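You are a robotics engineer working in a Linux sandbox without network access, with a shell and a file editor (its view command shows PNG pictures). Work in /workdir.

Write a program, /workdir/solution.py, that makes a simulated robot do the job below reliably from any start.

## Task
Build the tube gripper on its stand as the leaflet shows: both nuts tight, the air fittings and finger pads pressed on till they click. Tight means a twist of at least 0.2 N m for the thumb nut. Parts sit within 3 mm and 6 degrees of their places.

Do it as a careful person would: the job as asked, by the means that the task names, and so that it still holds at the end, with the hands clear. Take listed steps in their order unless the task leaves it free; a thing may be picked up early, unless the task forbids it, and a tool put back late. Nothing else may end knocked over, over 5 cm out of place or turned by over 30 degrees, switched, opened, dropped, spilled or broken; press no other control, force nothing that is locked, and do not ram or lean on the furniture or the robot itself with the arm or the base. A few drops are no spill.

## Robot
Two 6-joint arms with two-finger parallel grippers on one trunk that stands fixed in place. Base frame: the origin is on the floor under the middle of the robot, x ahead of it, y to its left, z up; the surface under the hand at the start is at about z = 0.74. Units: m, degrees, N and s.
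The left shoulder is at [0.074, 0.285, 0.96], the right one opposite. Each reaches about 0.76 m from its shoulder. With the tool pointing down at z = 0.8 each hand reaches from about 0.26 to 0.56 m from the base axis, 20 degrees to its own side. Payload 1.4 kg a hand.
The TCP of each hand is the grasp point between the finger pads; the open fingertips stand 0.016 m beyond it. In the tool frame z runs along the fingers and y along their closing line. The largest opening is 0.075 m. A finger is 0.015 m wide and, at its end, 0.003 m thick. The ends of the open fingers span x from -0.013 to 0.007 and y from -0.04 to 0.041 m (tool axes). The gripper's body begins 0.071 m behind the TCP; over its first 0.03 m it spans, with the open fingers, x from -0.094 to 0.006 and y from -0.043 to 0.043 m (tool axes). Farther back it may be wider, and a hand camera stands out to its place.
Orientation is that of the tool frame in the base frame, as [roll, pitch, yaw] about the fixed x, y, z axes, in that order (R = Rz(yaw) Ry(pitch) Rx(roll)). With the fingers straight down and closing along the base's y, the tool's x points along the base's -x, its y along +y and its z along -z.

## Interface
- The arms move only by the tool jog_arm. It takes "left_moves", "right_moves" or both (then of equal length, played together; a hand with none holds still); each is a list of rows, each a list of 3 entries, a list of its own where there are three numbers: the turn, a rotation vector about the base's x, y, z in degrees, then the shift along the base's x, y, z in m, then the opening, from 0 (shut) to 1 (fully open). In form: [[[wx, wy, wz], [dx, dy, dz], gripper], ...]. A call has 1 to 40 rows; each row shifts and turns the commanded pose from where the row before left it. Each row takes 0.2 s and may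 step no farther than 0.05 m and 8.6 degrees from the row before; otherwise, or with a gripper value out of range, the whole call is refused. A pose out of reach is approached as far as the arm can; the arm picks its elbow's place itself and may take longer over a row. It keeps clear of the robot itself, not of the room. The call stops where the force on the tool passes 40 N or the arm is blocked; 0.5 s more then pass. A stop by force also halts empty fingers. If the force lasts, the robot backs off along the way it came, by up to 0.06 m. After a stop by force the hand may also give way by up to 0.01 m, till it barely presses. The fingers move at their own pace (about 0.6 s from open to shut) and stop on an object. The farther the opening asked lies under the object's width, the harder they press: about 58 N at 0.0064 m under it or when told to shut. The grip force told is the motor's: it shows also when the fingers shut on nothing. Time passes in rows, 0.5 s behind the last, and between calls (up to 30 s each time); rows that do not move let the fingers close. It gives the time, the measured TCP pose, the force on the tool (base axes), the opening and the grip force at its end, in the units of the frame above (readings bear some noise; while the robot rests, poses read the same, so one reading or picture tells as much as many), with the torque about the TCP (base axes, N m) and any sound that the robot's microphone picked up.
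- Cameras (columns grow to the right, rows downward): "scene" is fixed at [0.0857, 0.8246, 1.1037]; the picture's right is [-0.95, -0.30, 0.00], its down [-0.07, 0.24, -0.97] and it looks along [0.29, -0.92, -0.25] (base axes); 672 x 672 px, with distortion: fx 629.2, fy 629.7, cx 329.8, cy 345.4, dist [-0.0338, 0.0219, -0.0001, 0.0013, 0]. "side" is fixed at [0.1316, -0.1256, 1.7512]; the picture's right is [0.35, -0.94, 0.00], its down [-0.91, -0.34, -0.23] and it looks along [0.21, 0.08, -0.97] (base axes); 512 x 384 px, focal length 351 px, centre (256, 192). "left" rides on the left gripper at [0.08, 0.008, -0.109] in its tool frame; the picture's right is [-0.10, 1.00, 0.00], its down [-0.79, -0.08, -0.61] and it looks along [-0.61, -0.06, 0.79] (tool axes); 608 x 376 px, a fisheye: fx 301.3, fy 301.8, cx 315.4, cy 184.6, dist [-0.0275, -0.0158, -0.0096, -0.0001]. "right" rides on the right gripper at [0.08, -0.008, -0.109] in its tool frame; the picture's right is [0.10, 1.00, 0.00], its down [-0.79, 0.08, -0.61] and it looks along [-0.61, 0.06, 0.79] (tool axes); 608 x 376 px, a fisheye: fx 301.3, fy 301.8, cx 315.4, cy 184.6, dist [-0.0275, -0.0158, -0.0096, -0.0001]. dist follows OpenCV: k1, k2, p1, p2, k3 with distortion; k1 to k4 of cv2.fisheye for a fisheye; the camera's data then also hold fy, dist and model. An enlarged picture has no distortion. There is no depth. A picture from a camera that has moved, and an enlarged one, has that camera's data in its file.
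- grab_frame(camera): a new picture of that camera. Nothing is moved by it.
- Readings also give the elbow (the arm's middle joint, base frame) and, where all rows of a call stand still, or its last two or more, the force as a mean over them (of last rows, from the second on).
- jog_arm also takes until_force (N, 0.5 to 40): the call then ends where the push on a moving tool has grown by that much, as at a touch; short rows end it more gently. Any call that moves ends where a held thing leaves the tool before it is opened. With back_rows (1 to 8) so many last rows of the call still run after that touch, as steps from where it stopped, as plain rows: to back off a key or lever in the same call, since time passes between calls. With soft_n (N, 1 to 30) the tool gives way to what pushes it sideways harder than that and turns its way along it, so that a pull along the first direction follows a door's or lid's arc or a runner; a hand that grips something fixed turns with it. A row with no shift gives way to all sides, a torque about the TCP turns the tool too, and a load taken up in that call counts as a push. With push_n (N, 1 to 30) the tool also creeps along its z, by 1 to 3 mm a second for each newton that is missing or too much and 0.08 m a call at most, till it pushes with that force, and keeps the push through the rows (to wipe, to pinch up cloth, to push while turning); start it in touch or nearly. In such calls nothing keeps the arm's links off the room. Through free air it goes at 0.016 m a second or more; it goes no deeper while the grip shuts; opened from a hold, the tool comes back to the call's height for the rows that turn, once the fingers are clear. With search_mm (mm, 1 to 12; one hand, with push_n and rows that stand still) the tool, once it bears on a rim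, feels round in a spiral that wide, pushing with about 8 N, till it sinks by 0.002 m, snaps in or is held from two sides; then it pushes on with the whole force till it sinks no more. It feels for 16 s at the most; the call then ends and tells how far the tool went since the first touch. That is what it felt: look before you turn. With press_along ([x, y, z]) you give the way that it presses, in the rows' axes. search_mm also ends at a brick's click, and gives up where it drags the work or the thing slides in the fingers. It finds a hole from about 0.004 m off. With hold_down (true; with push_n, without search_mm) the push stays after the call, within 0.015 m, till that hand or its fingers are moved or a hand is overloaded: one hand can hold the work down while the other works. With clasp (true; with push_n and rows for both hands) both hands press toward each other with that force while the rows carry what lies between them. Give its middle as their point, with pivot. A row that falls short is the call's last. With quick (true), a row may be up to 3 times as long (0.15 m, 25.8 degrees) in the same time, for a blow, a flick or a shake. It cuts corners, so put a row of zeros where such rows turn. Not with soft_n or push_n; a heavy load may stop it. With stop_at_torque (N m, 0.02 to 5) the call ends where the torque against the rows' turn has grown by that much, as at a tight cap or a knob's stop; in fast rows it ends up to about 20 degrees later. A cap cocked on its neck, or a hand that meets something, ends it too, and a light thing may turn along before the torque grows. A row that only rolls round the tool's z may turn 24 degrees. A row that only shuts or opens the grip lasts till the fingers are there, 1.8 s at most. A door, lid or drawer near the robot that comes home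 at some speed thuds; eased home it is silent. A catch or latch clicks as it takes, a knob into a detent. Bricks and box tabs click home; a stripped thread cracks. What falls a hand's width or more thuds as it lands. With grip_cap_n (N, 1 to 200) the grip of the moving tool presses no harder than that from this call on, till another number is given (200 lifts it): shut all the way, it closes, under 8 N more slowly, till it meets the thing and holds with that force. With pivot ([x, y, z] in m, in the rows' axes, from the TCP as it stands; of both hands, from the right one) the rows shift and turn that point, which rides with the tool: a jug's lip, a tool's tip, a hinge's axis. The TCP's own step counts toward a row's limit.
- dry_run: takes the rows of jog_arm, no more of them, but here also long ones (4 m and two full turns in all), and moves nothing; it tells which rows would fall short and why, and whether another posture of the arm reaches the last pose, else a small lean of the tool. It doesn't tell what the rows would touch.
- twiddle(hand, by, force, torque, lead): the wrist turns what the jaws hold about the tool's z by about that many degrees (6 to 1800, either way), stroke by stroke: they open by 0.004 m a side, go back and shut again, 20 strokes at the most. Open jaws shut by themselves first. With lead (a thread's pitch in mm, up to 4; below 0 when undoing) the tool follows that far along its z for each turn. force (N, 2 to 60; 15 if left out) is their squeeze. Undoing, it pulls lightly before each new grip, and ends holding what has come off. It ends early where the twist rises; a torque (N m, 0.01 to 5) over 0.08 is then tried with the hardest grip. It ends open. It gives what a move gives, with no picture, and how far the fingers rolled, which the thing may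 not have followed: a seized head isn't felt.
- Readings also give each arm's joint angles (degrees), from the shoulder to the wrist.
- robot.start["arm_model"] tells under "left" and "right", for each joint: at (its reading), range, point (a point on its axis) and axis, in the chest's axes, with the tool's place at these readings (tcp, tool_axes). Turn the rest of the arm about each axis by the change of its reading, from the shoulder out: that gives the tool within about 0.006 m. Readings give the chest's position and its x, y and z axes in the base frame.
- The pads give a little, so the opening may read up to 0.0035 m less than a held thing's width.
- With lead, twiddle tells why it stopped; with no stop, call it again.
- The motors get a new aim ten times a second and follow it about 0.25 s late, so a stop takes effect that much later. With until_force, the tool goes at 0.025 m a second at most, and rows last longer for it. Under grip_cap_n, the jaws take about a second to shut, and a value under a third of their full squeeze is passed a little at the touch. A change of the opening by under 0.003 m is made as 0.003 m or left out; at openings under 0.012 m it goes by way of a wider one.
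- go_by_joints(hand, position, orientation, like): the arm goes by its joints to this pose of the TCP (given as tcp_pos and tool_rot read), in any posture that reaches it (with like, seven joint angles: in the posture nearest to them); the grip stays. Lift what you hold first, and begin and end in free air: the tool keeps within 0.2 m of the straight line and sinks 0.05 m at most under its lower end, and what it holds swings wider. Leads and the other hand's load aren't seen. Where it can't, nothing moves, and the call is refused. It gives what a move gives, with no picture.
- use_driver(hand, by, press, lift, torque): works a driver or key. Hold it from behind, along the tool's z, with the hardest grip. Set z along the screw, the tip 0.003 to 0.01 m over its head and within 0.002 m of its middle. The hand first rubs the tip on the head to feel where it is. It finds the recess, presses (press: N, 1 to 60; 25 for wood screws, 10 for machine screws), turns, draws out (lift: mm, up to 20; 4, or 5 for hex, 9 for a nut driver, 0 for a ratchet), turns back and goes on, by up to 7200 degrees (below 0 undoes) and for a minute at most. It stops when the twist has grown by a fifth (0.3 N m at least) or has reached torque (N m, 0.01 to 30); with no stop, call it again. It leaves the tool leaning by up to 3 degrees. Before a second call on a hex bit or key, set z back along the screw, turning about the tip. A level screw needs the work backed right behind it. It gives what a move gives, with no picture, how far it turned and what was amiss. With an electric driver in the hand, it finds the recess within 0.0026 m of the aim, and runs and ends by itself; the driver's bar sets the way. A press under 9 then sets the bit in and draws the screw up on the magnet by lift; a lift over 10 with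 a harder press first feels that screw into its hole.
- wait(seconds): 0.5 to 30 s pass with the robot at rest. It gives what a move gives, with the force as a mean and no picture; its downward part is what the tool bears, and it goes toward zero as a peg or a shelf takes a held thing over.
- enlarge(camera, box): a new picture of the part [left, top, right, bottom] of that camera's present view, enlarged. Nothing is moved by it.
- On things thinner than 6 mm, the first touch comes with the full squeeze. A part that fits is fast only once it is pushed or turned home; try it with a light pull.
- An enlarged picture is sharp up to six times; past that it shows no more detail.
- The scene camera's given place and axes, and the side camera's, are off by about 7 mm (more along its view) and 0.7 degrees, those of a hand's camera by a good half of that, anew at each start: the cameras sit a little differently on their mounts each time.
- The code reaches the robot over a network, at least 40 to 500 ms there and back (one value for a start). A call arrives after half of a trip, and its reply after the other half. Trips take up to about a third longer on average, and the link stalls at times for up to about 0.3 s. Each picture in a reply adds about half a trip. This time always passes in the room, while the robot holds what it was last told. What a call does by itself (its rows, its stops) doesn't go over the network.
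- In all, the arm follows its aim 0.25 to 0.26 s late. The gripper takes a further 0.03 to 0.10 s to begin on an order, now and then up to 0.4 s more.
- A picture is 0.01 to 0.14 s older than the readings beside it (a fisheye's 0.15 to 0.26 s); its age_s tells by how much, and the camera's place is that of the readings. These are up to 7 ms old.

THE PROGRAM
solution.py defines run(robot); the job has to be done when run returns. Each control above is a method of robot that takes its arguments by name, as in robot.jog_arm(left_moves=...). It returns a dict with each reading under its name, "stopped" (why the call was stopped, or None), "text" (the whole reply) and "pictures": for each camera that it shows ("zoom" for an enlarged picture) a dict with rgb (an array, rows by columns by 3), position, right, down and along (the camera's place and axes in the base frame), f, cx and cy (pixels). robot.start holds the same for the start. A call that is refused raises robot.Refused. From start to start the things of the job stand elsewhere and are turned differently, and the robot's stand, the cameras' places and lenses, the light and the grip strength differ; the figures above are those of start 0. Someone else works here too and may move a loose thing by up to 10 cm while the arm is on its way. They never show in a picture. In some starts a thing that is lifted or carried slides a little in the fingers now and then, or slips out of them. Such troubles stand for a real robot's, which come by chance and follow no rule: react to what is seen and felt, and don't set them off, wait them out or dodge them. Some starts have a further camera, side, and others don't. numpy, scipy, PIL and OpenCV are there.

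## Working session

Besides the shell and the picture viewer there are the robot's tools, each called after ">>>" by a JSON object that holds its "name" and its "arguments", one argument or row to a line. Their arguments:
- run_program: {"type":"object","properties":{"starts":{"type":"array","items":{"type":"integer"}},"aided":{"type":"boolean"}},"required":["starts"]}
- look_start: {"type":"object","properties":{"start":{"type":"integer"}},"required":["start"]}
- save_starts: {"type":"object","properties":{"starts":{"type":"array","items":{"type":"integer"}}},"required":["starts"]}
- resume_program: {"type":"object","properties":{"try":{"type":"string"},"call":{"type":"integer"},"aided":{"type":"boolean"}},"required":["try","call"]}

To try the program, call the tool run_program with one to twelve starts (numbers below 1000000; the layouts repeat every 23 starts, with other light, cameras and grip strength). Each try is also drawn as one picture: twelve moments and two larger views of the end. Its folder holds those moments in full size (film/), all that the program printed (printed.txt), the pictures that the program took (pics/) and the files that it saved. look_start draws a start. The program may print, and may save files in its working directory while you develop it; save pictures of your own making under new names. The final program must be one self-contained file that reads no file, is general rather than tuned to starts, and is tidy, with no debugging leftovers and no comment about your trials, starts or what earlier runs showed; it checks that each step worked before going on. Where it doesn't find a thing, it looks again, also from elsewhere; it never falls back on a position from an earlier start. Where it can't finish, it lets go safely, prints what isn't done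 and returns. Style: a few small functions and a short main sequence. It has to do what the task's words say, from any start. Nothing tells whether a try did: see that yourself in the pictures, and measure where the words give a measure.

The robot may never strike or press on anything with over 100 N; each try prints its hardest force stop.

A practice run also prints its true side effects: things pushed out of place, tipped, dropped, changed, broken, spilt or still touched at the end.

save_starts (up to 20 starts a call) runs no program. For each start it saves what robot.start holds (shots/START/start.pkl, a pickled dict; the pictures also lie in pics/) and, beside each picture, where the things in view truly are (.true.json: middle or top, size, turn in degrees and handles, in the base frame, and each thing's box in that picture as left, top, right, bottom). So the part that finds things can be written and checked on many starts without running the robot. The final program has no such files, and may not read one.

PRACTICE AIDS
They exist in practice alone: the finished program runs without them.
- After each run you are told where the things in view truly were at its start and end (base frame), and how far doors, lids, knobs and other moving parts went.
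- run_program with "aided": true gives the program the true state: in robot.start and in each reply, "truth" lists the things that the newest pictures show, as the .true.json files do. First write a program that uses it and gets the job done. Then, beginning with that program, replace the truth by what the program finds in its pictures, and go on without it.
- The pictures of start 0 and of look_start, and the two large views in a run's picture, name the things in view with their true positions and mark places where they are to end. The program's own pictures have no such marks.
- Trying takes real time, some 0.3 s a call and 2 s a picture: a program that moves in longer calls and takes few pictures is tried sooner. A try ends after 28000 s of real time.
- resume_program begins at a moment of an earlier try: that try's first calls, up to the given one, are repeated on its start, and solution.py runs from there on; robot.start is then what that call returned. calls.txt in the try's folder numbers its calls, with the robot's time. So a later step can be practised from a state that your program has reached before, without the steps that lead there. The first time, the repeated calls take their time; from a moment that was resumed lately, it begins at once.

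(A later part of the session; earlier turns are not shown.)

View /workdir/runs/002_start0/film.png

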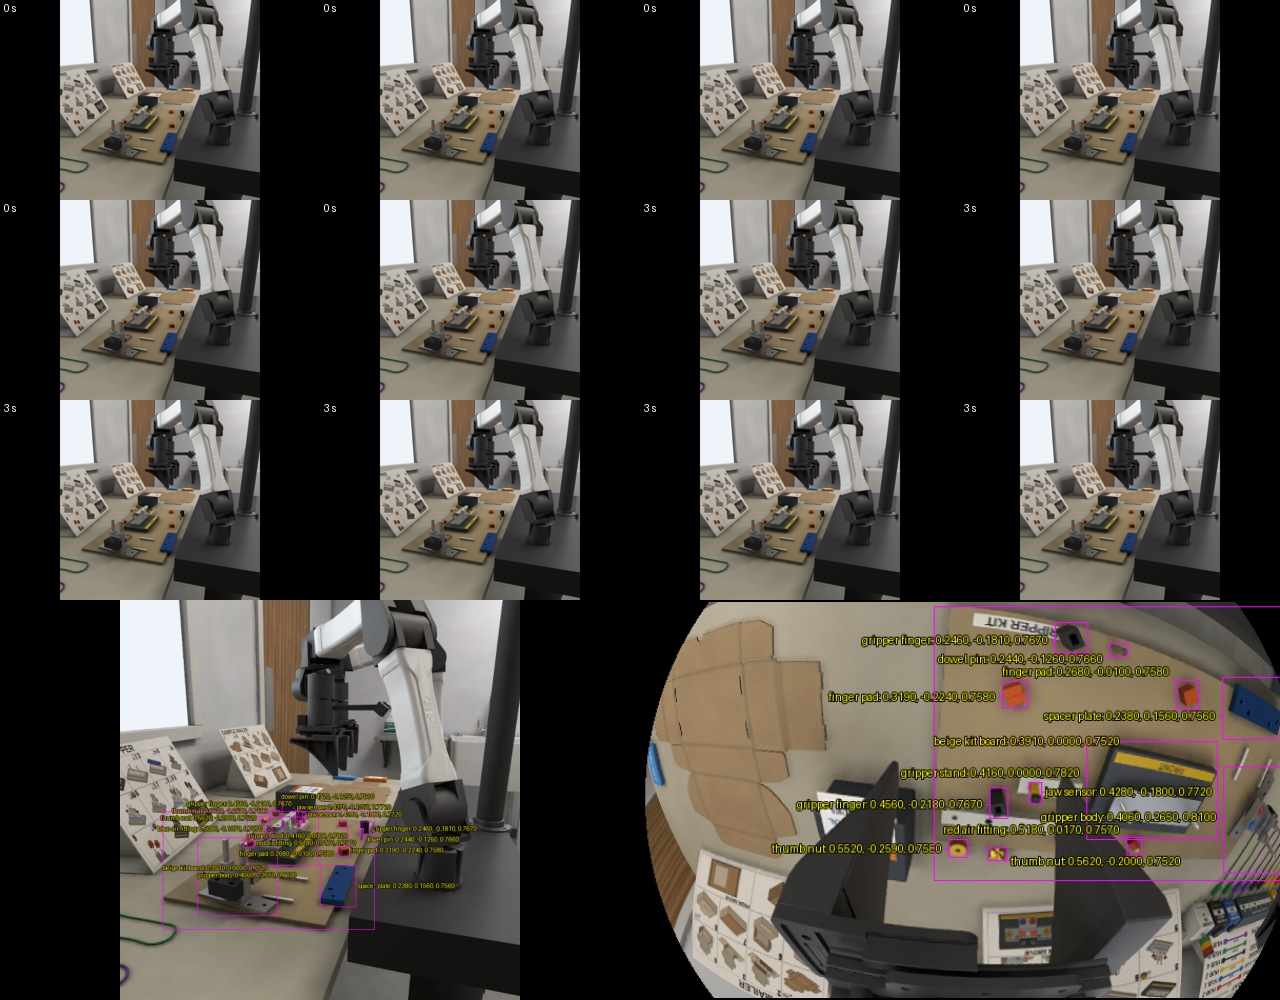

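View /workdir/runs/002_start0/z_leaf_zoom.png

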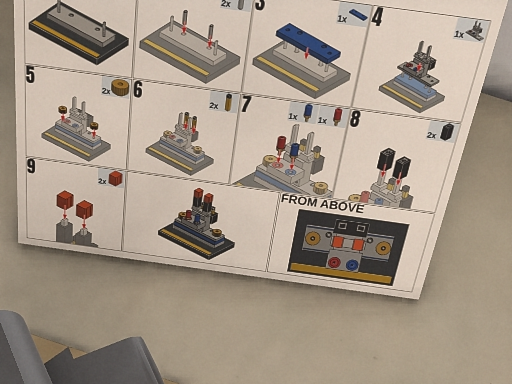

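View /workdir/runs/002_start0/z_leaf2_zoom.png

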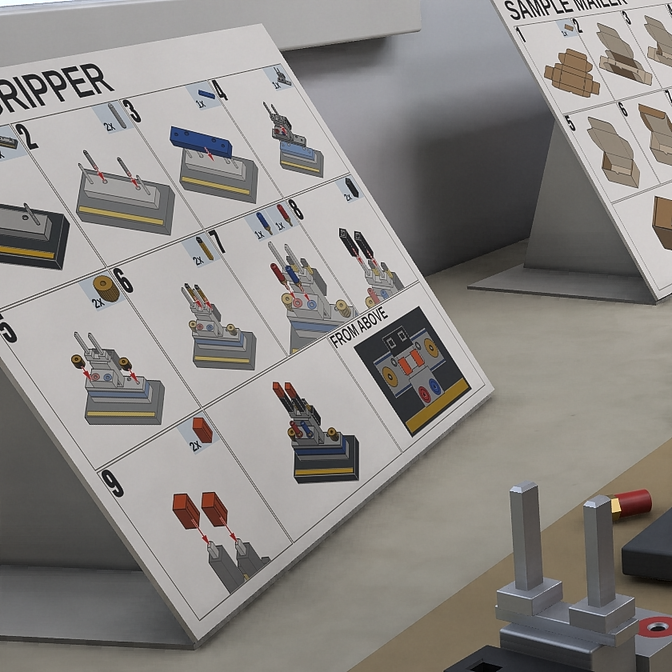

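View /workdir/runs/002_start0/z_body_zoom.png

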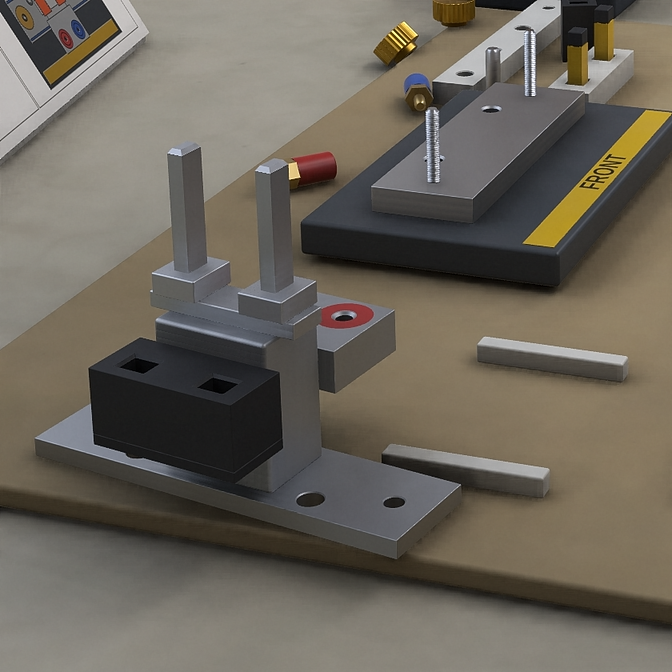

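View /workdir/runs/002_start0/z_sm_zoom.png

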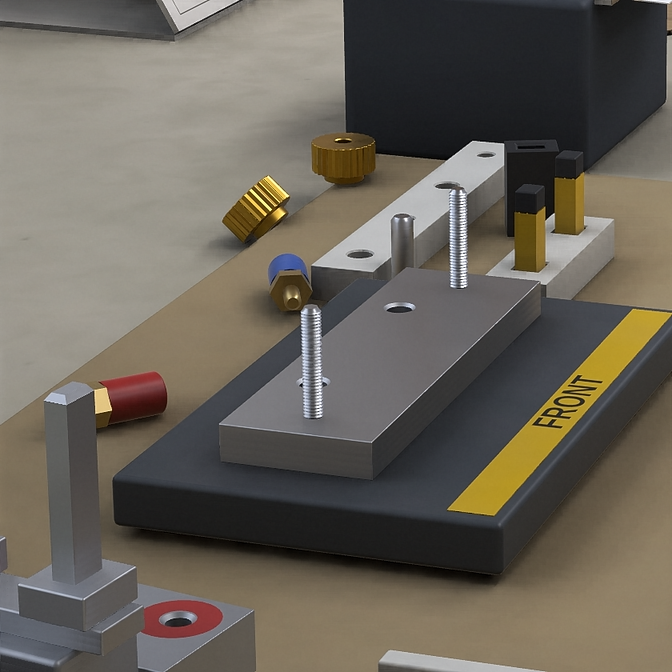

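View /workdir/runs/002_start0/z_l_zoom.png

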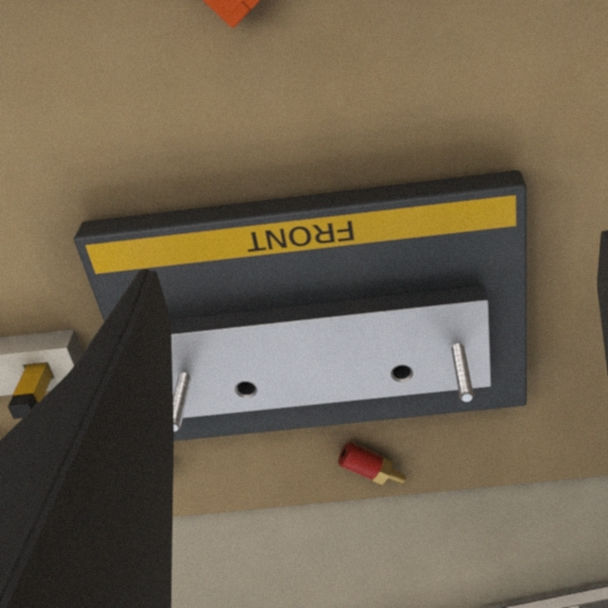

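```bash
cd /workdir; cat > solution.py <<'E'
import numpy as np
from PIL import Image
def run(robot):
    ims=[]
    for box in ([205,-10,290,54],[280,-5,365,59],[205,25,290,89],[280,35,365,99]):
        box=[max(0,b) for b in box]
        r=robot.enlarge(camera='side',box=box); ims.append(r['pictures']['zoom']['rgb'])
    Image.fromarray(np.vstack([np.hstack(ims[:2]),np.hstack(ims[2:])])).save('leafA.png')
    # left hand looks at the leaflet
    r=robot.jog_arm(left_moves=[[[0,-5,0],[0.025,0.0,0.005],1]]*8)
    print(r['text']); print(r.keys(), r['pictures'].keys())
    r=robot.grab_frame(camera='left'); print(r['text'], r.keys())
E
cat > /tmp/a.py <<'E'
from PIL import Image
import numpy as np, pickle
ims=[]
for i in range(1,13):
    s=pickle.load(open(f'shots/{i}/start.pkl','rb'))
    ims.append(s['pictures']['side']['rgb'])
    print(i,[ (k,p['rgb'].shape, p['position'].round(2)) for k,p in s['pictures'].items() if k in('scene','side')], s['left_tcp_pos'], s['right_tcp_pos'], s['chest position'])
Image.fromarray(np.vstack([np.hstack(ims[k:k+3]) for k in range(0,12,3)])).save('/tmp/m.png')
E
python3 /tmp/a.py
```

```text
1 [('scene', (672, 672, 3), array([0.22, 0.99, 1.17])), ('side', (384, 512, 3), array([0.08, 0.09, 2.19]))] [0.2772, 0.2791, 0.9751] [0.3013, -0.3946, 0.9732] [0.0001, 0.0001, 0.96]
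2 [('scene', (672, 672, 3), array([0.11, 1.02, 1.06])), ('side', (384, 512, 3), array([0.61, 0.28, 1.74]))] [0.3004, 0.2582, 0.9756] [0.2719, -0.0163, 0.9975] [-0.0001, -0.0001, 0.96]
3 [('scene', (672, 672, 3), array([ 0.09, -0.65,  1.12])), ('side', (384, 512, 3), array([0.12, 0.19, 1.73]))] [0.3027, 0.1402, 0.9758] [0.3153, -0.106, 0.9754] [-0.0001, 0.0001, 0.9601]
4 [('scene', (672, 672, 3), array([-0.05, -1.06,  1.19])), ('side', (384, 512, 3), array([0.24, 0.31, 1.77]))] [0.2809, 0.4342, 0.9741] [0.3261, -0.2236, 0.9755] [0.0, -0.0001, 0.96]
5 [('scene', (672, 672, 3), array([-0.09,  1.18,  1.18])), ('side', (384, 512, 3), array([0.42, 0.28, 1.86]))] [0.306, 0.2517, 0.974] [0.2877, -0.4216, 0.9736] [-0.0, -0.0, 0.96]
6 [('scene', (672, 672, 3), array([0.2 , 0.83, 1.22])), ('side', (384, 512, 3), array([ 0.3 , -0.06,  1.82]))] [0.3219, 0.2274, 0.9752] [0.2904, -0.4203, 0.9746] [-0.0001, 0.0, 0.9598]
7 [('scene', (672, 672, 3), array([0.  , 0.78, 1.21])), ('side', (384, 512, 3), array([0.54, 0.49, 2.09]))] [0.2486, 0.1111, 1.0199] [0.3004, -0.1431, 0.9757] [-0.0002, -0.0001, 0.96]
8 [('scene', (672, 672, 3), array([-0.07,  0.73,  1.16])), ('side', (384, 512, 3), array([ 0.24, -0.35,  1.79]))] [0.3114, 0.1242, 0.9756] [0.2541, -0.4683, 1.003] [0.0002, -0.0002, 0.96]
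9 [('scene', (672, 672, 3), array([ 0.35, -0.71,  1.06])), ('side', (384, 512, 3), array([0.54, 0.31, 1.8 ]))] [0.3065, 0.1337, 0.9757] [0.3136, -0.1171, 0.9758] [0.0, 0.0001, 0.9599]
10 [('scene', (672, 672, 3), array([0.04, 0.85, 1.16])), ('side', (384, 512, 3), array([ 0.35, -0.07,  1.84]))] [0.2997, 0.2546, 0.974] [0.2911, -0.4152, 0.9734] [0.0, -0.0001, 0.9599]
11 [('scene', (672, 672, 3), array([0.09, 0.88, 1.17])), ('side', (384, 512, 3), array([ 0.08, -0.2 ,  2.17]))] [0.2988, 0.1492, 0.9754] [0.2643, -0.4576, 1.007] [0.0, 0.0001, 0.9602]
12 [('scene', (672, 672, 3), array([ 0.66, -0.8 ,  1.28])), ('side', (384, 512, 3), array([ 0.24, -0.17,  1.85]))] [0.3114, 0.2407, 0.9733] [0.2879, -0.4224, 0.9726] [-0.0001, 0.0001, 0.9599]
```

>>> {"name": "run_program", "arguments": {
  "starts": [0]
}}

```text
start 0: the program ran to its end; ended at 4 s after 6 calls; force stops 0; side effects: none; picture: runs/003_start0/film.png
truly, at the start (base frame, m): gripper stand middle [0.416, 0.0, 0.782], turned -89.0 degrees; spacer plate middle [0.238, 0.156, 0.756], turned -87.0 degrees; gripper body middle [0.406, 0.265, 0.81], turned -9.0 degrees; dowel pin middle [0.244, -0.126, 0.766], turned -75.0 degrees; jaw sensor middle [0.427, -0.135, 0.772], turned -89.0 degrees; gripper finger middle [0.456, -0.218, 0.767], turned 114.0 degrees; dowel pin middle [0.472, -0.125, 0.766], turned -111.0 degrees; jaw sensor middle [0.428, -0.18, 0.772], turned -89.0 degrees; gripper finger middle [0.246, -0.181, 0.767], turned 126.0 degrees; thumb nut middle [0.562, -0.2, 0.752], turned 111.0 degrees; red air fitting middle [0.518, 0.017, 0.757], turned -127.0 degrees; finger pad middle [0.319, -0.224, 0.758], turned 30.0 degrees; thumb nut middle [0.552, -0.259, 0.758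], turned 7.0 degrees; blue air fitting middle [0.508, -0.107, 0.757], turned -63.0 degrees; finger pad middle [0.268, -0.01, 0.758], turned 122.0 degrees; beige kit board middle [0.391, 0.0, 0.752], turned -89.0 degrees
truly, at the end (base frame, m): gripper stand middle [0.416, 0.0, 0.782], turned -89.0 degrees; spacer plate middle [0.238, 0.156, 0.756], turned -87.0 degrees; gripper body middle [0.406, 0.265, 0.81], turned -9.0 degrees; dowel pin middle [0.244, -0.126, 0.766], turned -75.0 degrees; jaw sensor middle [0.427, -0.135, 0.772], turned -89.0 degrees; gripper finger middle [0.456, -0.218, 0.767], turned 114.0 degrees; dowel pin middle [0.472, -0.125, 0.766], turned -111.0 degrees; jaw sensor middle [0.428, -0.18, 0.772], turned -89.0 degrees; gripper finger middle [0.246, -0.181, 0.767], turned 126.0 degrees; thumb nut middle [0.562, -0.2, 0.752], turned 111.0 degrees; red air fitting middle [0.518, 0.017, 0.757], turned -127.0 degrees; finger pad middle [0.319, -0.224, 0.758], turned 30.0 degrees; thumb nut middle [0.552, -0.259, 0.758], turned 7.0 degrees; blue air fitting middle [0.508, -0.107, 0.757], turned -63.0 degrees; finger pad middle [0.268, -0.01, 0.758], turned 122.0 degrees; sample label middle [0.486, -0.385, 0.815], turned -90.0 degrees
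time: 3.8
left_tcp_pos: [0.4694, 0.0311, 1.0181]
left_tool_rot: [-179.7, 40.4, 179.8]
left_ft_force: [3.8, -3.9, 3.1]
left_wrist_torque: [-0.04, 0.13, 0.02]
left_width: 0.075
left_grasp_force: 0.1
left_joint angles: [38.6, 26.7, 0.0, 68.2, 51.3, 113.5, 31.1]
left_elbow: [0.1681, 0.213, 1.1959]
right_tcp_pos: [0.3012, -0.2566, 0.9745]
right_tool_rot: [-179.9, 0.3, 180.0]
right_ft_force: [-0.2, -0.4, 0.5]
right_wrist_torque: [0.01, 0.01, -0.02]
right_width: 0.075
right_grasp_force: 0.1
right_joint angles: [8.7, 3.3, 0.0, 102.4, 74.0, 90.2, 8.8]
right_elbow: [0.0949, -0.2951, 1.224]
left joints allow a turn about the tool's z of: [150.0, -80.0]
chest position: [0.0001, -0.0, 0.9602]
chest axes: [[1.0, 0.0, 0.0], [0.0, 1.0, 0.0], [0.0, 0.0, 1.0]]
dict_keys(['stopped', 'text', 'time', 'left_tcp_pos', 'left_tool_rot', 'left_ft_force', 'left_wrist_torque', 'left_width', 'left_grasp_force', 'left_joint angles', 'left_elbow', 'right_tcp_pos', 'right_tool_rot', 'right_ft_force', 'right_wrist_torque', 'right_width', 'right_grasp_force', 'right_joint angles', 'right_elbow', "left joints allow a turn about the tool's z of", 'chest position', 'chest axes', 'pictures']) dict_keys([])
taken dict_keys(['stopped', 'text', 'taken', 'pictures'])
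```

View /tmp/m.png

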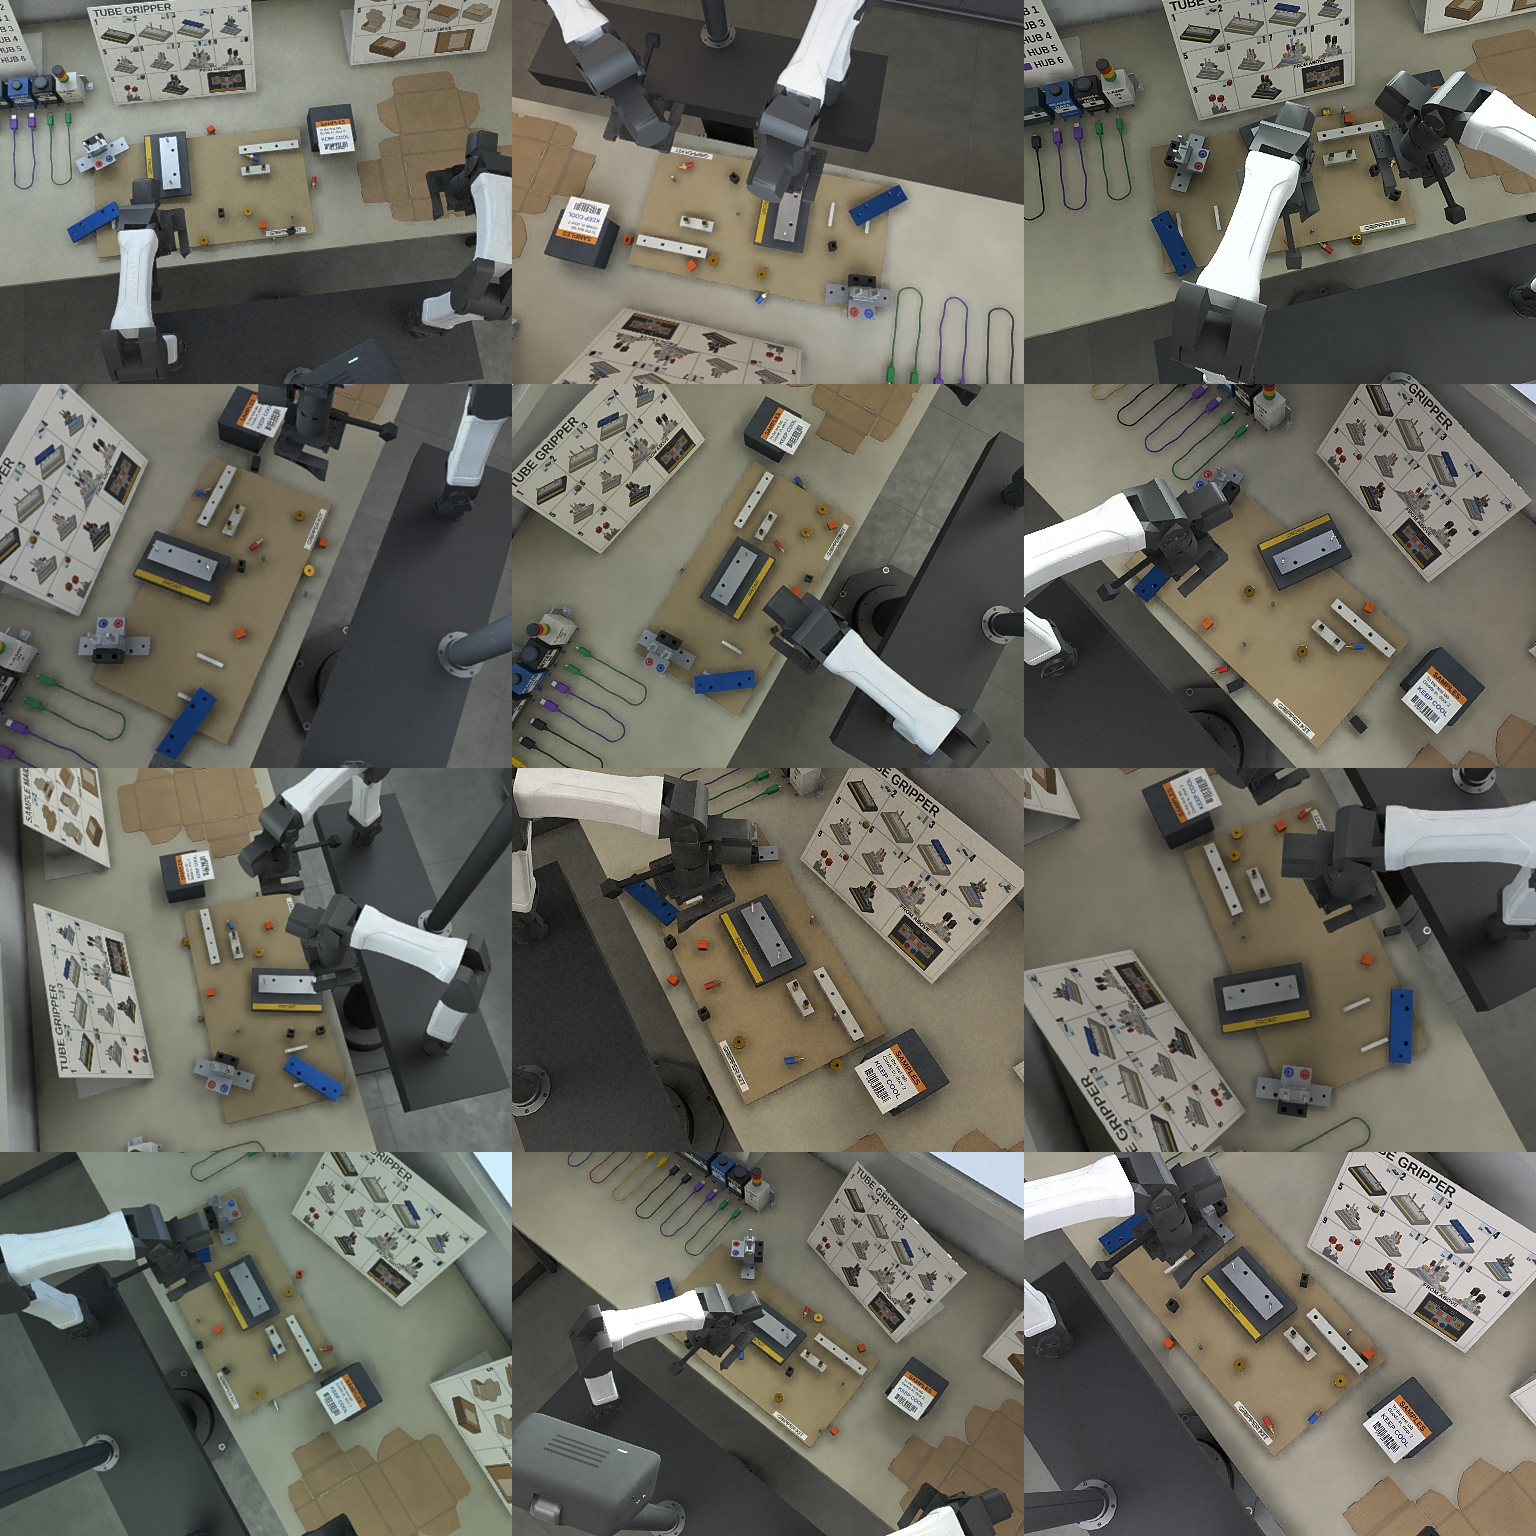

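View /workdir/runs/003_start0/leafA.png

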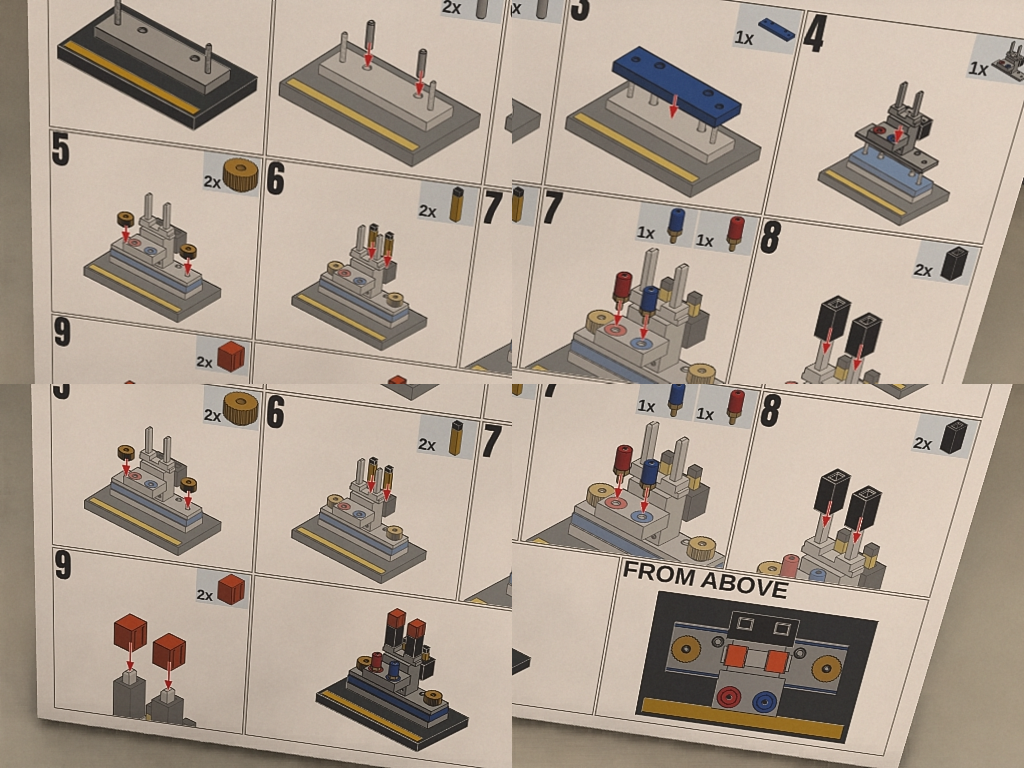

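```bash
cd /workdir; ls runs/003_start0/pics; cat > /tmp/a.py <<'E'
import json,glob
for i in range(20):
    T={}
    for f in glob.glob(f'shots/{i}/pics/*.true.json'):
        for t in json.load(open(f))['things']:
            T[(t['name'],tuple(t.get('centre',t.get('top',()))))]=t
    s=''
    for k in sorted(T):
        t=T[k]
        ab={'blue air fitting':'Fb','red air fitting':'Fr','dowel pin':'D','finger pad':'P','gripper body':'B','gripper finger':'G','gripper stand':'S','jaw sensor':'J','spacer plate':'Sp','thumb nut':'N'}.get(t['name'])
        if ab and ab!='J': s+=f"{ab}({t['centre'][0]:.2f},{t['centre'][1]:.2f},{int(round(t['centre'][2]*1000))-740},t{t['tilt']}) "
    print(i,s)
E
python3 /tmp/a.py
```

```text
000_left.json
000_left.png
000_right.json
000_right.png
000_scene.json
000_scene.png
000_side.json
000_side.png
001_zoom.json
001_zoom.png
002_zoom.json
002_zoom.png
003_zoom.json
003_zoom.png
004_zoom.json
004_zoom.png
006_left.json
006_left.png
0 Fb(0.51,-0.11,17,t91) D(0.24,-0.13,26,t0) D(0.47,-0.12,26,t0) P(0.27,-0.01,18,t90) P(0.32,-0.22,18,t90) B(0.41,0.27,70,t0) G(0.25,-0.18,27,t0) G(0.46,-0.22,27,t0) S(0.42,0.00,42,t0) Fr(0.52,0.02,17,t91) Sp(0.24,0.16,16,t0) N(0.55,-0.26,18,t0) N(0.56,-0.20,12,t49) 
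1 Fb(0.57,0.05,17,t91) D(0.33,0.02,16,t0) D(0.39,-0.04,26,t0) P(0.37,0.04,18,t90) P(0.67,0.16,10,t90) B(0.62,0.47,70,t0) G(0.34,-0.03,27,t0) G(0.42,0.15,27,t0) S(0.57,0.29,42,t0) Fr(0.48,-0.12,7,t91) Sp(0.43,0.50,17,t8) N(0.35,0.21,18,t0) N(0.41,0.08,18,t0) 
2 Fb(0.56,0.26,11,t101) D(0.33,-0.03,26,t0) D(0.38,0.15,26,t0) P(0.50,-0.09,10,t180) P(0.53,0.08,18,t90) B(0.51,0.47,70,t0) G(0.29,0.12,27,t0) G(0.41,0.39,27,t0) S(0.35,0.26,42,t0) Fr(0.28,-0.01,17,t91) Sp(0.28,0.48,21,t10) N(0.50,0.12,18,t0) N(0.51,0.24,18,t0) 
3 Fb(0.44,-0.18,17,t91) D(0.32,0.07,26,t0) D(0.60,-0.09,26,t0) P(0.31,0.12,18,t90) P(0.57,-0.10,18,t90) B(0.55,0.31,70,t0) G(0.35,-0.15,27,t0) G(0.42,-0.12,27,t0) S(0.53,0.10,42,t0) Fr(0.28,0.04,10,t100) Sp(0.37,0.38,21,t12) N(0.28,-0.03,13,t63) N(0.61,-0.05,12,t47) 
4 Fb(0.60,-0.17,17,t91) D(0.27,-0.03,16,t0) D(0.39,-0.06,26,t0) P(0.28,-0.16,10,t0) P(0.37,0.11,18,t90) B(0.61,0.24,70,t0) G(0.43,-0.03,27,t0) G(0.51,-0.29,8,t90) S(0.55,0.03,41,t1) Fr(0.42,-0.09,17,t91) Sp(0.39,0.33,18,t9) N(0.29,-0.08,10,t21) N(0.36,-0.20,18,t0) 
5 Fb(0.54,-0.11,7,t91) D(0.38,-0.03,26,t0) D(0.70,0.26,16,t0) P(0.41,0.16,18,t90) P(0.41,-0.04,18,t90) B(0.62,0.46,70,t0) G(0.40,0.12,27,t0) G(0.41,0.27,27,t0) S(0.56,0.21,42,t0) Fr(0.50,0.08,17,t91) Sp(0.45,0.45,23,t7) N(0.45,-0.07,18,t0) N(0.46,0.01,18,t0) 
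6 Fb(0.51,-0.10,17,t91) D(0.34,0.07,26,t0) D(0.45,0.09,26,t0) P(0.32,0.17,18,t90) P(0.60,-0.06,18,t90) B(0.55,0.38,70,t0) G(0.27,0.03,8,t90) G(0.40,-0.22,8,t90) S(0.59,0.13,40,t3) Fr(0.26,0.07,7,t91) Sp(0.32,0.33,16,t0) N(0.42,-0.03,18,t0) N(0.43,0.15,18,t0) 
7 Fb(0.47,-0.17,17,t91) D(0.37,-0.25,16,t0) D(0.51,0.14,26,t0) P(0.36,-0.14,18,t90) P(0.56,0.02,18,t90) B(0.57,0.25,70,t0) G(0.30,0.19,27,t0) G(0.38,0.18,27,t0) S(0.36,0.06,42,t0) Fr(0.60,0.09,19,t180) Sp(0.35,0.30,24,t6) N(0.41,-0.06,18,t0) N(0.60,-0.14,12,t48) 
8 Fb(0.41,-0.16,17,t91) D(0.52,-0.12,26,t0) D(0.59,0.09,26,t0) P(0.27,0.11,10,t0) P(0.36,0.15,18,t90) B(0.55,0.33,70,t0) G(0.29,0.01,27,t0) G(0.30,0.19,27,t0) S(0.48,0.10,42,t0) Fr(0.34,0.06,17,t91) Sp(0.30,0.32,16,t0) N(0.33,-0.08,18,t0) N(0.48,-0.21,10,t21) 
9 Fb(0.25,0.07,17,t91) D(0.52,0.08,26,t0) D(0.52,0.04,26,t0) P(0.30,0.24,18,t90) P(0.34,-0.11,18,t90) B(0.56,0.41,70,t0) G(0.22,0.21,10,t90) G(0.28,0.02,27,t0) S(0.54,0.21,41,t2) Fr(0.27,-0.12,17,t91) Sp(0.30,0.39,16,t0) N(0.43,-0.14,18,t0) N(0.46,-0.09,18,t0) 
10 Fb(0.45,0.01,17,t91) D(0.31,0.19,26,t0) D(0.38,-0.12,4,t90) P(0.35,0.14,18,t90) P(0.63,0.17,10,t180) B(0.52,0.42,70,t0) G(0.28,0.13,27,t0) G(0.31,0.03,27,t0) S(0.47,0.20,42,t0) Fr(0.58,-0.05,17,t92) Sp(0.36,0.37,23,t9) N(0.36,-0.06,18,t0) N(0.57,0.14,18,t0) 
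11 Fb(0.41,0.16,17,t91) D(0.37,-0.15,26,t0) D(0.52,-0.12,26,t0) P(0.40,-0.18,10,t90) P(0.63,-0.10,18,t90) B(0.66,0.34,69,t7) G(0.33,0.29,27,t0) G(0.45,0.01,27,t0) S(0.51,0.14,42,t0) Fr(0.62,0.09,17,t91) Sp(0.40,0.43,19,t10) N(0.37,-0.01,18,t0) N(0.63,0.05,18,t0) 
12 Fb(0.38,-0.12,17,t91) D(0.28,0.15,26,t0) D(0.55,-0.02,26,t0) P(0.23,0.20,10,t90) P(0.55,-0.08,18,t90) B(0.46,0.39,70,t0) G(0.28,0.26,27,t0) G(0.55,0.13,27,t0) S(0.43,0.18,42,t0) Fr(0.29,-0.07,17,t91) Sp(0.32,0.47,16,t0) N(0.32,0.07,18,t0) N(0.47,-0.09,18,t0) 
13 Fb(0.64,-0.28,7,t91) D(0.37,-0.24,26,t0) D(0.62,-0.18,26,t0) P(0.41,0.00,18,t90) P(0.51,0.14,18,t90) B(0.66,0.22,67,t8) G(0.43,-0.17,27,t0) G(0.46,-0.26,27,t0) S(0.50,0.02,42,t0) Fr(0.65,0.02,7,t91) Sp(0.35,0.00,16,t0) N(0.51,-0.20,18,t0) N(0.65,-0.08,13,t90) 
14 Fb(0.59,-0.20,17,t91) D(0.38,0.18,26,t0) D(0.42,-0.10,26,t0) P(0.29,0.05,18,t90) P(0.59,0.07,18,t90) B(0.65,0.20,58,t51) G(0.36,0.12,27,t0) G(0.57,-0.06,27,t0) S(0.46,0.07,42,t0) Fr(0.61,-0.09,11,t101) Sp(0.36,0.35,19,t10) N(0.27,-0.15,13,t90) N(0.36,0.04,18,t0) 
15 Fb(0.42,0.05,17,t91) D(0.37,-0.08,26,t0) D(0.49,-0.06,26,t0) P(0.35,0.21,18,t90) P(0.37,0.09,18,t90) B(0.61,0.25,70,t0) G(0.37,0.00,27,t0) G(0.48,0.21,27,t0) S(0.59,0.07,42,t0) Fr(0.51,-0.21,17,t91) Sp(0.42,0.34,23,t19) N(0.44,-0.03,18,t0) N(0.49,0.12,18,t0) 
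16 Fb(0.32,-0.02,17,t91) D(0.46,-0.17,26,t0) D(0.56,0.31,26,t0) P(0.27,-0.03,18,t90) P(0.30,0.03,18,t90) B(0.61,0.03,58,t51) G(0.23,0.15,17,t0) G(0.24,0.10,27,t0) S(0.42,0.12,42,t0) Fr(0.30,0.12,17,t91) Sp(0.27,0.37,16,t0) N(0.27,-0.15,18,t0) N(0.38,-0.17,18,t0) 
17 Fb(0.41,0.05,17,t91) D(0.35,0.09,26,t0) D(0.59,0.01,4,t90) P(0.32,0.13,18,t90) P(0.58,0.20,18,t90) B(0.67,0.36,53,t44) G(0.37,-0.06,27,t0) G(0.49,0.04,27,t0) S(0.45,0.23,42,t0) Fr(0.33,0.17,17,t91) Sp(0.37,0.41,23,t7) N(0.27,0.09,18,t0) N(0.32,0.02,18,t0) 
18 Fb(0.34,-0.04,17,t91) D(0.26,0.07,4,t90) D(0.31,-0.14,26,t0) P(0.33,0.12,18,t90) P(0.57,-0.24,18,t90) B(0.58,0.24,70,t0) G(0.33,0.18,27,t0) G(0.38,-0.32,17,t0) S(0.56,-0.00,41,t2) Fr(0.59,0.13,17,t91) Sp(0.34,0.31,20,t11) N(0.29,-0.08,18,t0) N(0.33,0.02,18,t0) 
19 Fb(0.36,-0.02,17,t91) D(0.32,0.01,16,t0) D(0.67,-0.09,16,t0) P(0.41,0.01,18,t90) P(0.42,0.18,18,t90) B(0.42,0.41,69,t9) G(0.42,0.23,27,t0) G(0.62,0.15,27,t0) S(0.53,0.10,42,t0) Fr(0.38,-0.14,17,t91) Sp(0.36,0.23,16,t0) N(0.39,0.04,18,t0) N(0.65,0.05,18,t0) 
```

```bash
mkdir -p /workdir/dev && cd /workdir/dev && cat > kin0.py <<'E'
import numpy as np, cv2, pickle, time
from scipy.spatial.transform import Rotation as Rot
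def rv(v): return Rot.from_rotvec(np.asarray(v,float),degrees=True).as_matrix()
def rvec(R): return Rot.from_matrix(R).as_rotvec(degrees=True)
def pose(R=None,p=(0,0,0)):
    T=np.eye(4); T[:3,3]=p
    if R is not None: T[:3,:3]=R
    return T
inv=np.linalg.inv
def unit(v): v=np.asarray(v,float); return v/np.linalg.norm(v)
def tcp(r,h): return pose(Rot.from_euler('xyz',r[h+'_tool_rot'],degrees=True).as_matrix(),r[h+'_tcp_pos'])
SIDE={'left':1,'right':-1}
def fk(h,q):
    s=SIDE[h]
    T=pose(rv([0,0,-s*q[0]]),[0.06,0.3*s,0.96])@pose(rv([0,q[1],0]),[0.02,0,0])@pose(rv([0,q[2],0]),[0,0,0.264])
    T=T@pose(rv([0,q[3],0]),[-0.06,0,0.245])@pose(rv([-s*(q[4]-90),0,0]),[0,0,0.0739])
    return T@pose(rv([0,0,-s*q[5]]))@pose(None,[0.0441,0,0.1665])
def q6(r,h): q=r[h+'_joint angles']; return np.array(q[:2]+q[3:])
def down(yaw=0,pitch=0,roll=0): return rv([0,0,yaw])@rv([roll,0,0])@rv([0,180-pitch,0])
def campose(p): return pose(np.array([p['right'],p['down'],p['along']]).T,p['position'])
def project(p,X):
    X=(np.atleast_2d(X)-p['position'])@np.array([p['right'],p['down'],p['along']]).T
    r=np.hypot(X[:,0],X[:,1])+1e-12
    if p.get('model')=='fisheye':
        t=np.arctan2(r,X[:,2]); k=p['dist']; d=t*(1+k[0]*t**2+k[1]*t**4+k[2]*t**6+k[3]*t**8)/r
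    else: d=1/X[:,2]
    return np.c_[p['cx']+p['f']*X[:,0]*d,p['cy']+p.get('fy',p['f'])*X[:,1]*d]
class Log:
    def __init__(s,robot): s.r=robot; s.start=robot.start; s.log=[('start',{},robot.start)]; s.last=robot.start; s.Refused=robot.Refused
    def __getattr__(s,n):
        def f(**k):
            t=time.time(); r=getattr(s.r,n)(**k); r['real']=time.time()-t
            if 'time' in r: s.last=r
            s.log.append((n,k,r)); return r
        return f
    def save(s): pickle.dump(s.log,open('log.pkl','wb'))
def rows(A,B,g,step=0.03,turn=7):
    w=rvec(B[:3,:3]@A[:3,:3].T); d=B[:3,3]-A[:3,3]
    n=int(max(1,np.ceil(np.linalg.norm(w)/turn),np.ceil(np.linalg.norm(d)/step)))
    return [[(w/n).tolist(),(d/n).tolist(),g]]*n
def goto(R,h,B,g=1,**k):
    rs=rows(tcp(R.last,h),B,g)
    for i in range(0,len(rs),40): r=R.jog_arm(**{h+'_moves':rs[i:i+40]},**k)
    return r
def zoom(R,cam,ref,X,half):
    p=dict(ref)
    if cam in SIDE:
        C=tcp(R.last,cam)@inv(tcp(R.start,cam))@campose(ref)
        p.update(position=C[:3,3],right=C[:3,0],down=C[:3,1],along=C[:3,2])
    u,v=project(p,X)[0]; H,W=p['rgb'].shape[:2]
    return R.enlarge(camera=cam,box=[int(max(0,u-half)),int(max(0,v-half)),int(min(W,u+half)),int(min(H,v+half))])
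def lookpose(X,dist,yaw,pitch,roll=0,d=(-0.35,0,0.94)):
    R=down(yaw,pitch,roll); return pose(R,np.array(X)-R@(np.array([0.08,0,-0.109])+dist*unit(d)))
E
cat > /tmp/a.py <<'E'
import sys; sys.path.insert(0,'/workdir/dev')
from kin0 import *
for i in range(5):
    s=pickle.load(open(f'/workdir/shots/{i}/start.pkl','rb'))
    for h in SIDE:
        a=s['arm_model'][h]['at']; D=inv(fk(h,a[:2]+a[3:]))@tcp(s,h); print(h,(D[:3,3]*1000).round(1),rvec(D[:3,:3]).round(2), end=' | ')
        C=inv(tcp(s,h))@campose(s['pictures'][h]); p=s['pictures'][h]; print(C[:3,3].round(4),rvec(C[:3,:3]).round(1),p['f'],p['cx'],p['cy'],p['rgb'].shape)
print(down().round(2),down(0,30).round(2))
E
python3 /tmp/a.py
```

```text
left [-0.1  0.1 -0.2] [ 0.03  0.03 -0.01] | [ 0.0803  0.0075 -0.1098] [-28.5 -31.4  91.8] 301.3 315.4 184.6 (376, 608, 3)
right [-0.3  0.  -0.2] [-0.03 -0.03  0.01] | [ 0.08   -0.0078 -0.1088] [-30.5 -27.7  81.1] 301.3 315.4 184.6 (376, 608, 3)
left [ 0.  -0.1  0. ] [-0.05  0.04 -0.01] | [ 0.08    0.008  -0.1097] [-28.4 -31.6  91.8] 301.3 315.4 184.6 (376, 608, 3)
right [-0.1  0.2 -0.2] [ 0.02  0.01 -0.05] | [ 0.0802 -0.0077 -0.1091] [-30.6 -27.8  81.2] 301.3 315.4 184.6 (376, 608, 3)
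left [-0.2  0.1 -0. ] [-0.04  0.03  0.04] | [ 0.0802  0.0079 -0.1098] [-28.5 -31.3  91.7] 301.3 315.4 184.6 (376, 608, 3)
right [-0.2  0.  -0. ] [-0.02  0.02 -0.02] | [ 0.0805 -0.0077 -0.1089] [-30.6 -27.7  81.1] 301.3 315.4 184.6 (376, 608, 3)
left [-0.2  0.1 -0.4] [ 0.05  0.01 -0.04] | [ 0.0801  0.0078 -0.1094] [-28.5 -31.4  91.8] 301.3 315.4 184.6 (376, 608, 3)
right [ 0.  -0.  -0.2] [ 0.01  0.02 -0.05] | [ 0.0803 -0.0077 -0.1089] [-30.6 -27.7  81.2] 301.3 315.4 184.6 (376, 608, 3)
left [ 0.1  0.1 -0.2] [-0.01 -0.04 -0.07] | [ 0.0799  0.0077 -0.1098] [-28.3 -31.4  91.9] 301.3 315.4 184.6 (376, 608, 3)
right [-0.3  0.1 -0.2] [-0.05  0.01 -0.04] | [ 0.0802 -0.0075 -0.1089] [-30.4 -27.8  81.1] 301.3 315.4 184.6 (376, 608, 3)
[[-1.  0.  0.]
 [ 0.  1.  0.]
 [-0.  0. -1.]] [[-0.87  0.    0.5 ]
 [ 0.    1.    0.  ]
 [-0.5   0.   -0.87]]
```

```bash
cd /workdir/dev && cat >> kin0.py <<'E'
LIM=np.array([[-148,173],[-88,118],[2,175],[-88,88],[2,178],[-118,118]])
def ik(h,T):
    s=SIDE[h]; W=(T@[-0.0441,0,-0.1665,1])[:3]-[0.06,0.3*s,0.96]
    head=np.degrees(np.arctan2(W[1],W[0])); R=rv([0,0,-head])@T[:3,:3]
    pitch=np.degrees(np.arctan2(R[0,2],R[2,2]))%360; a=np.degrees(np.arcsin(-R[1,2]))
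    M=(rv([0,pitch,0])@rv([a,0,0])).T@R; roll=np.degrees(np.arctan2(M[1,0],M[0,0]))
    r=np.hypot(W[0],W[1])-0.02-0.0739*np.sin(np.radians(pitch)); z=W[2]-0.0739*np.cos(np.radians(pitch))
    L1,L2=0.264,np.hypot(0.06,0.245); c=(r*r+z*z-L1*L1-L2*L2)/(2*L1*L2)
    if abs(c)>1: return None
    e=np.arccos(c); q2=np.degrees(np.arctan2(r,z)-np.arctan2(L2*np.sin(e),L1+L2*np.cos(e))); q3=np.degrees(e+np.arctan2(0.06,0.245))
    q=np.array([-s*head,q2,q3,pitch-q2-q3,90-s*a,-s*roll])
    return q if (q>LIM[:,0]).all() and (q<LIM[:,1]).all() else None
E
cat > e1.py <<'E'
def run(robot):
    R=Log(robot); P=robot.start['pictures']; rng=np.random.default_rng(1)
    try:
        R.enlarge(camera='scene',box=[275,190,415,320])
        R.enlarge(camera='scene',box=[340,130,480,260])
        S=np.array([0.416,0,0.78])
        def views(h,X,n,dist,half,zmin=0.87,yr=70):
            k=0
            head=np.degrees(np.arctan2(X[1]-0.3*SIDE[h],X[0]-0.06))
            for _ in range(400):
                T=lookpose(X,rng.uniform(*dist),head+rng.uniform(-yr,yr),rng.uniform(-15,30),rng.uniform(-25,25),d=(-0.27,0,0.96))
                if ik(h,T) is None or T[2,3]<zmin: continue
                r=goto(R,h,T); zoom(R,h,P[h],X,half); k+=1
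                D=inv(T)@tcp(r,h); print(h,r['stopped'],(D[:3,3]*1000).round(1),rvec(D[:3,:3]).round(1),q6(r,h),ik(h,T).round(1),r[h+'_ft_force'],round(r['real'],2),r['time'])
                if k==n: break
        views('left',S,14,(0.22,0.32),150,0.89)
        goto(R,'left',pose(down(0,10),[0.33,0.25,1.0]))
        views('left',np.array([0.406,0.265,0.81]),8,(0.26,0.3),120,0.92,100)
        views('left',np.array([0.238,0.156,0.76]),2,(0.22,0.26),120,0.88)
        goto(R,'left',pose(down(0,0),[0.28,0.35,1.0]))
        views('right',S,10,(0.22,0.32),150,0.89)
        for X in ([0.319,-0.224,0.758],[0.268,-0.01,0.758],[0.246,-0.181,0.767],[0.428,-0.16,0.772],[0.51,-0.11,0.757],[0.556,-0.23,0.757]):
            views('right',np.array(X),2,(0.2,0.22),50,0.83)
    finally: R.save()
E
cat kin0.py e1.py > ../solution.py
```

```text
(no output)
```

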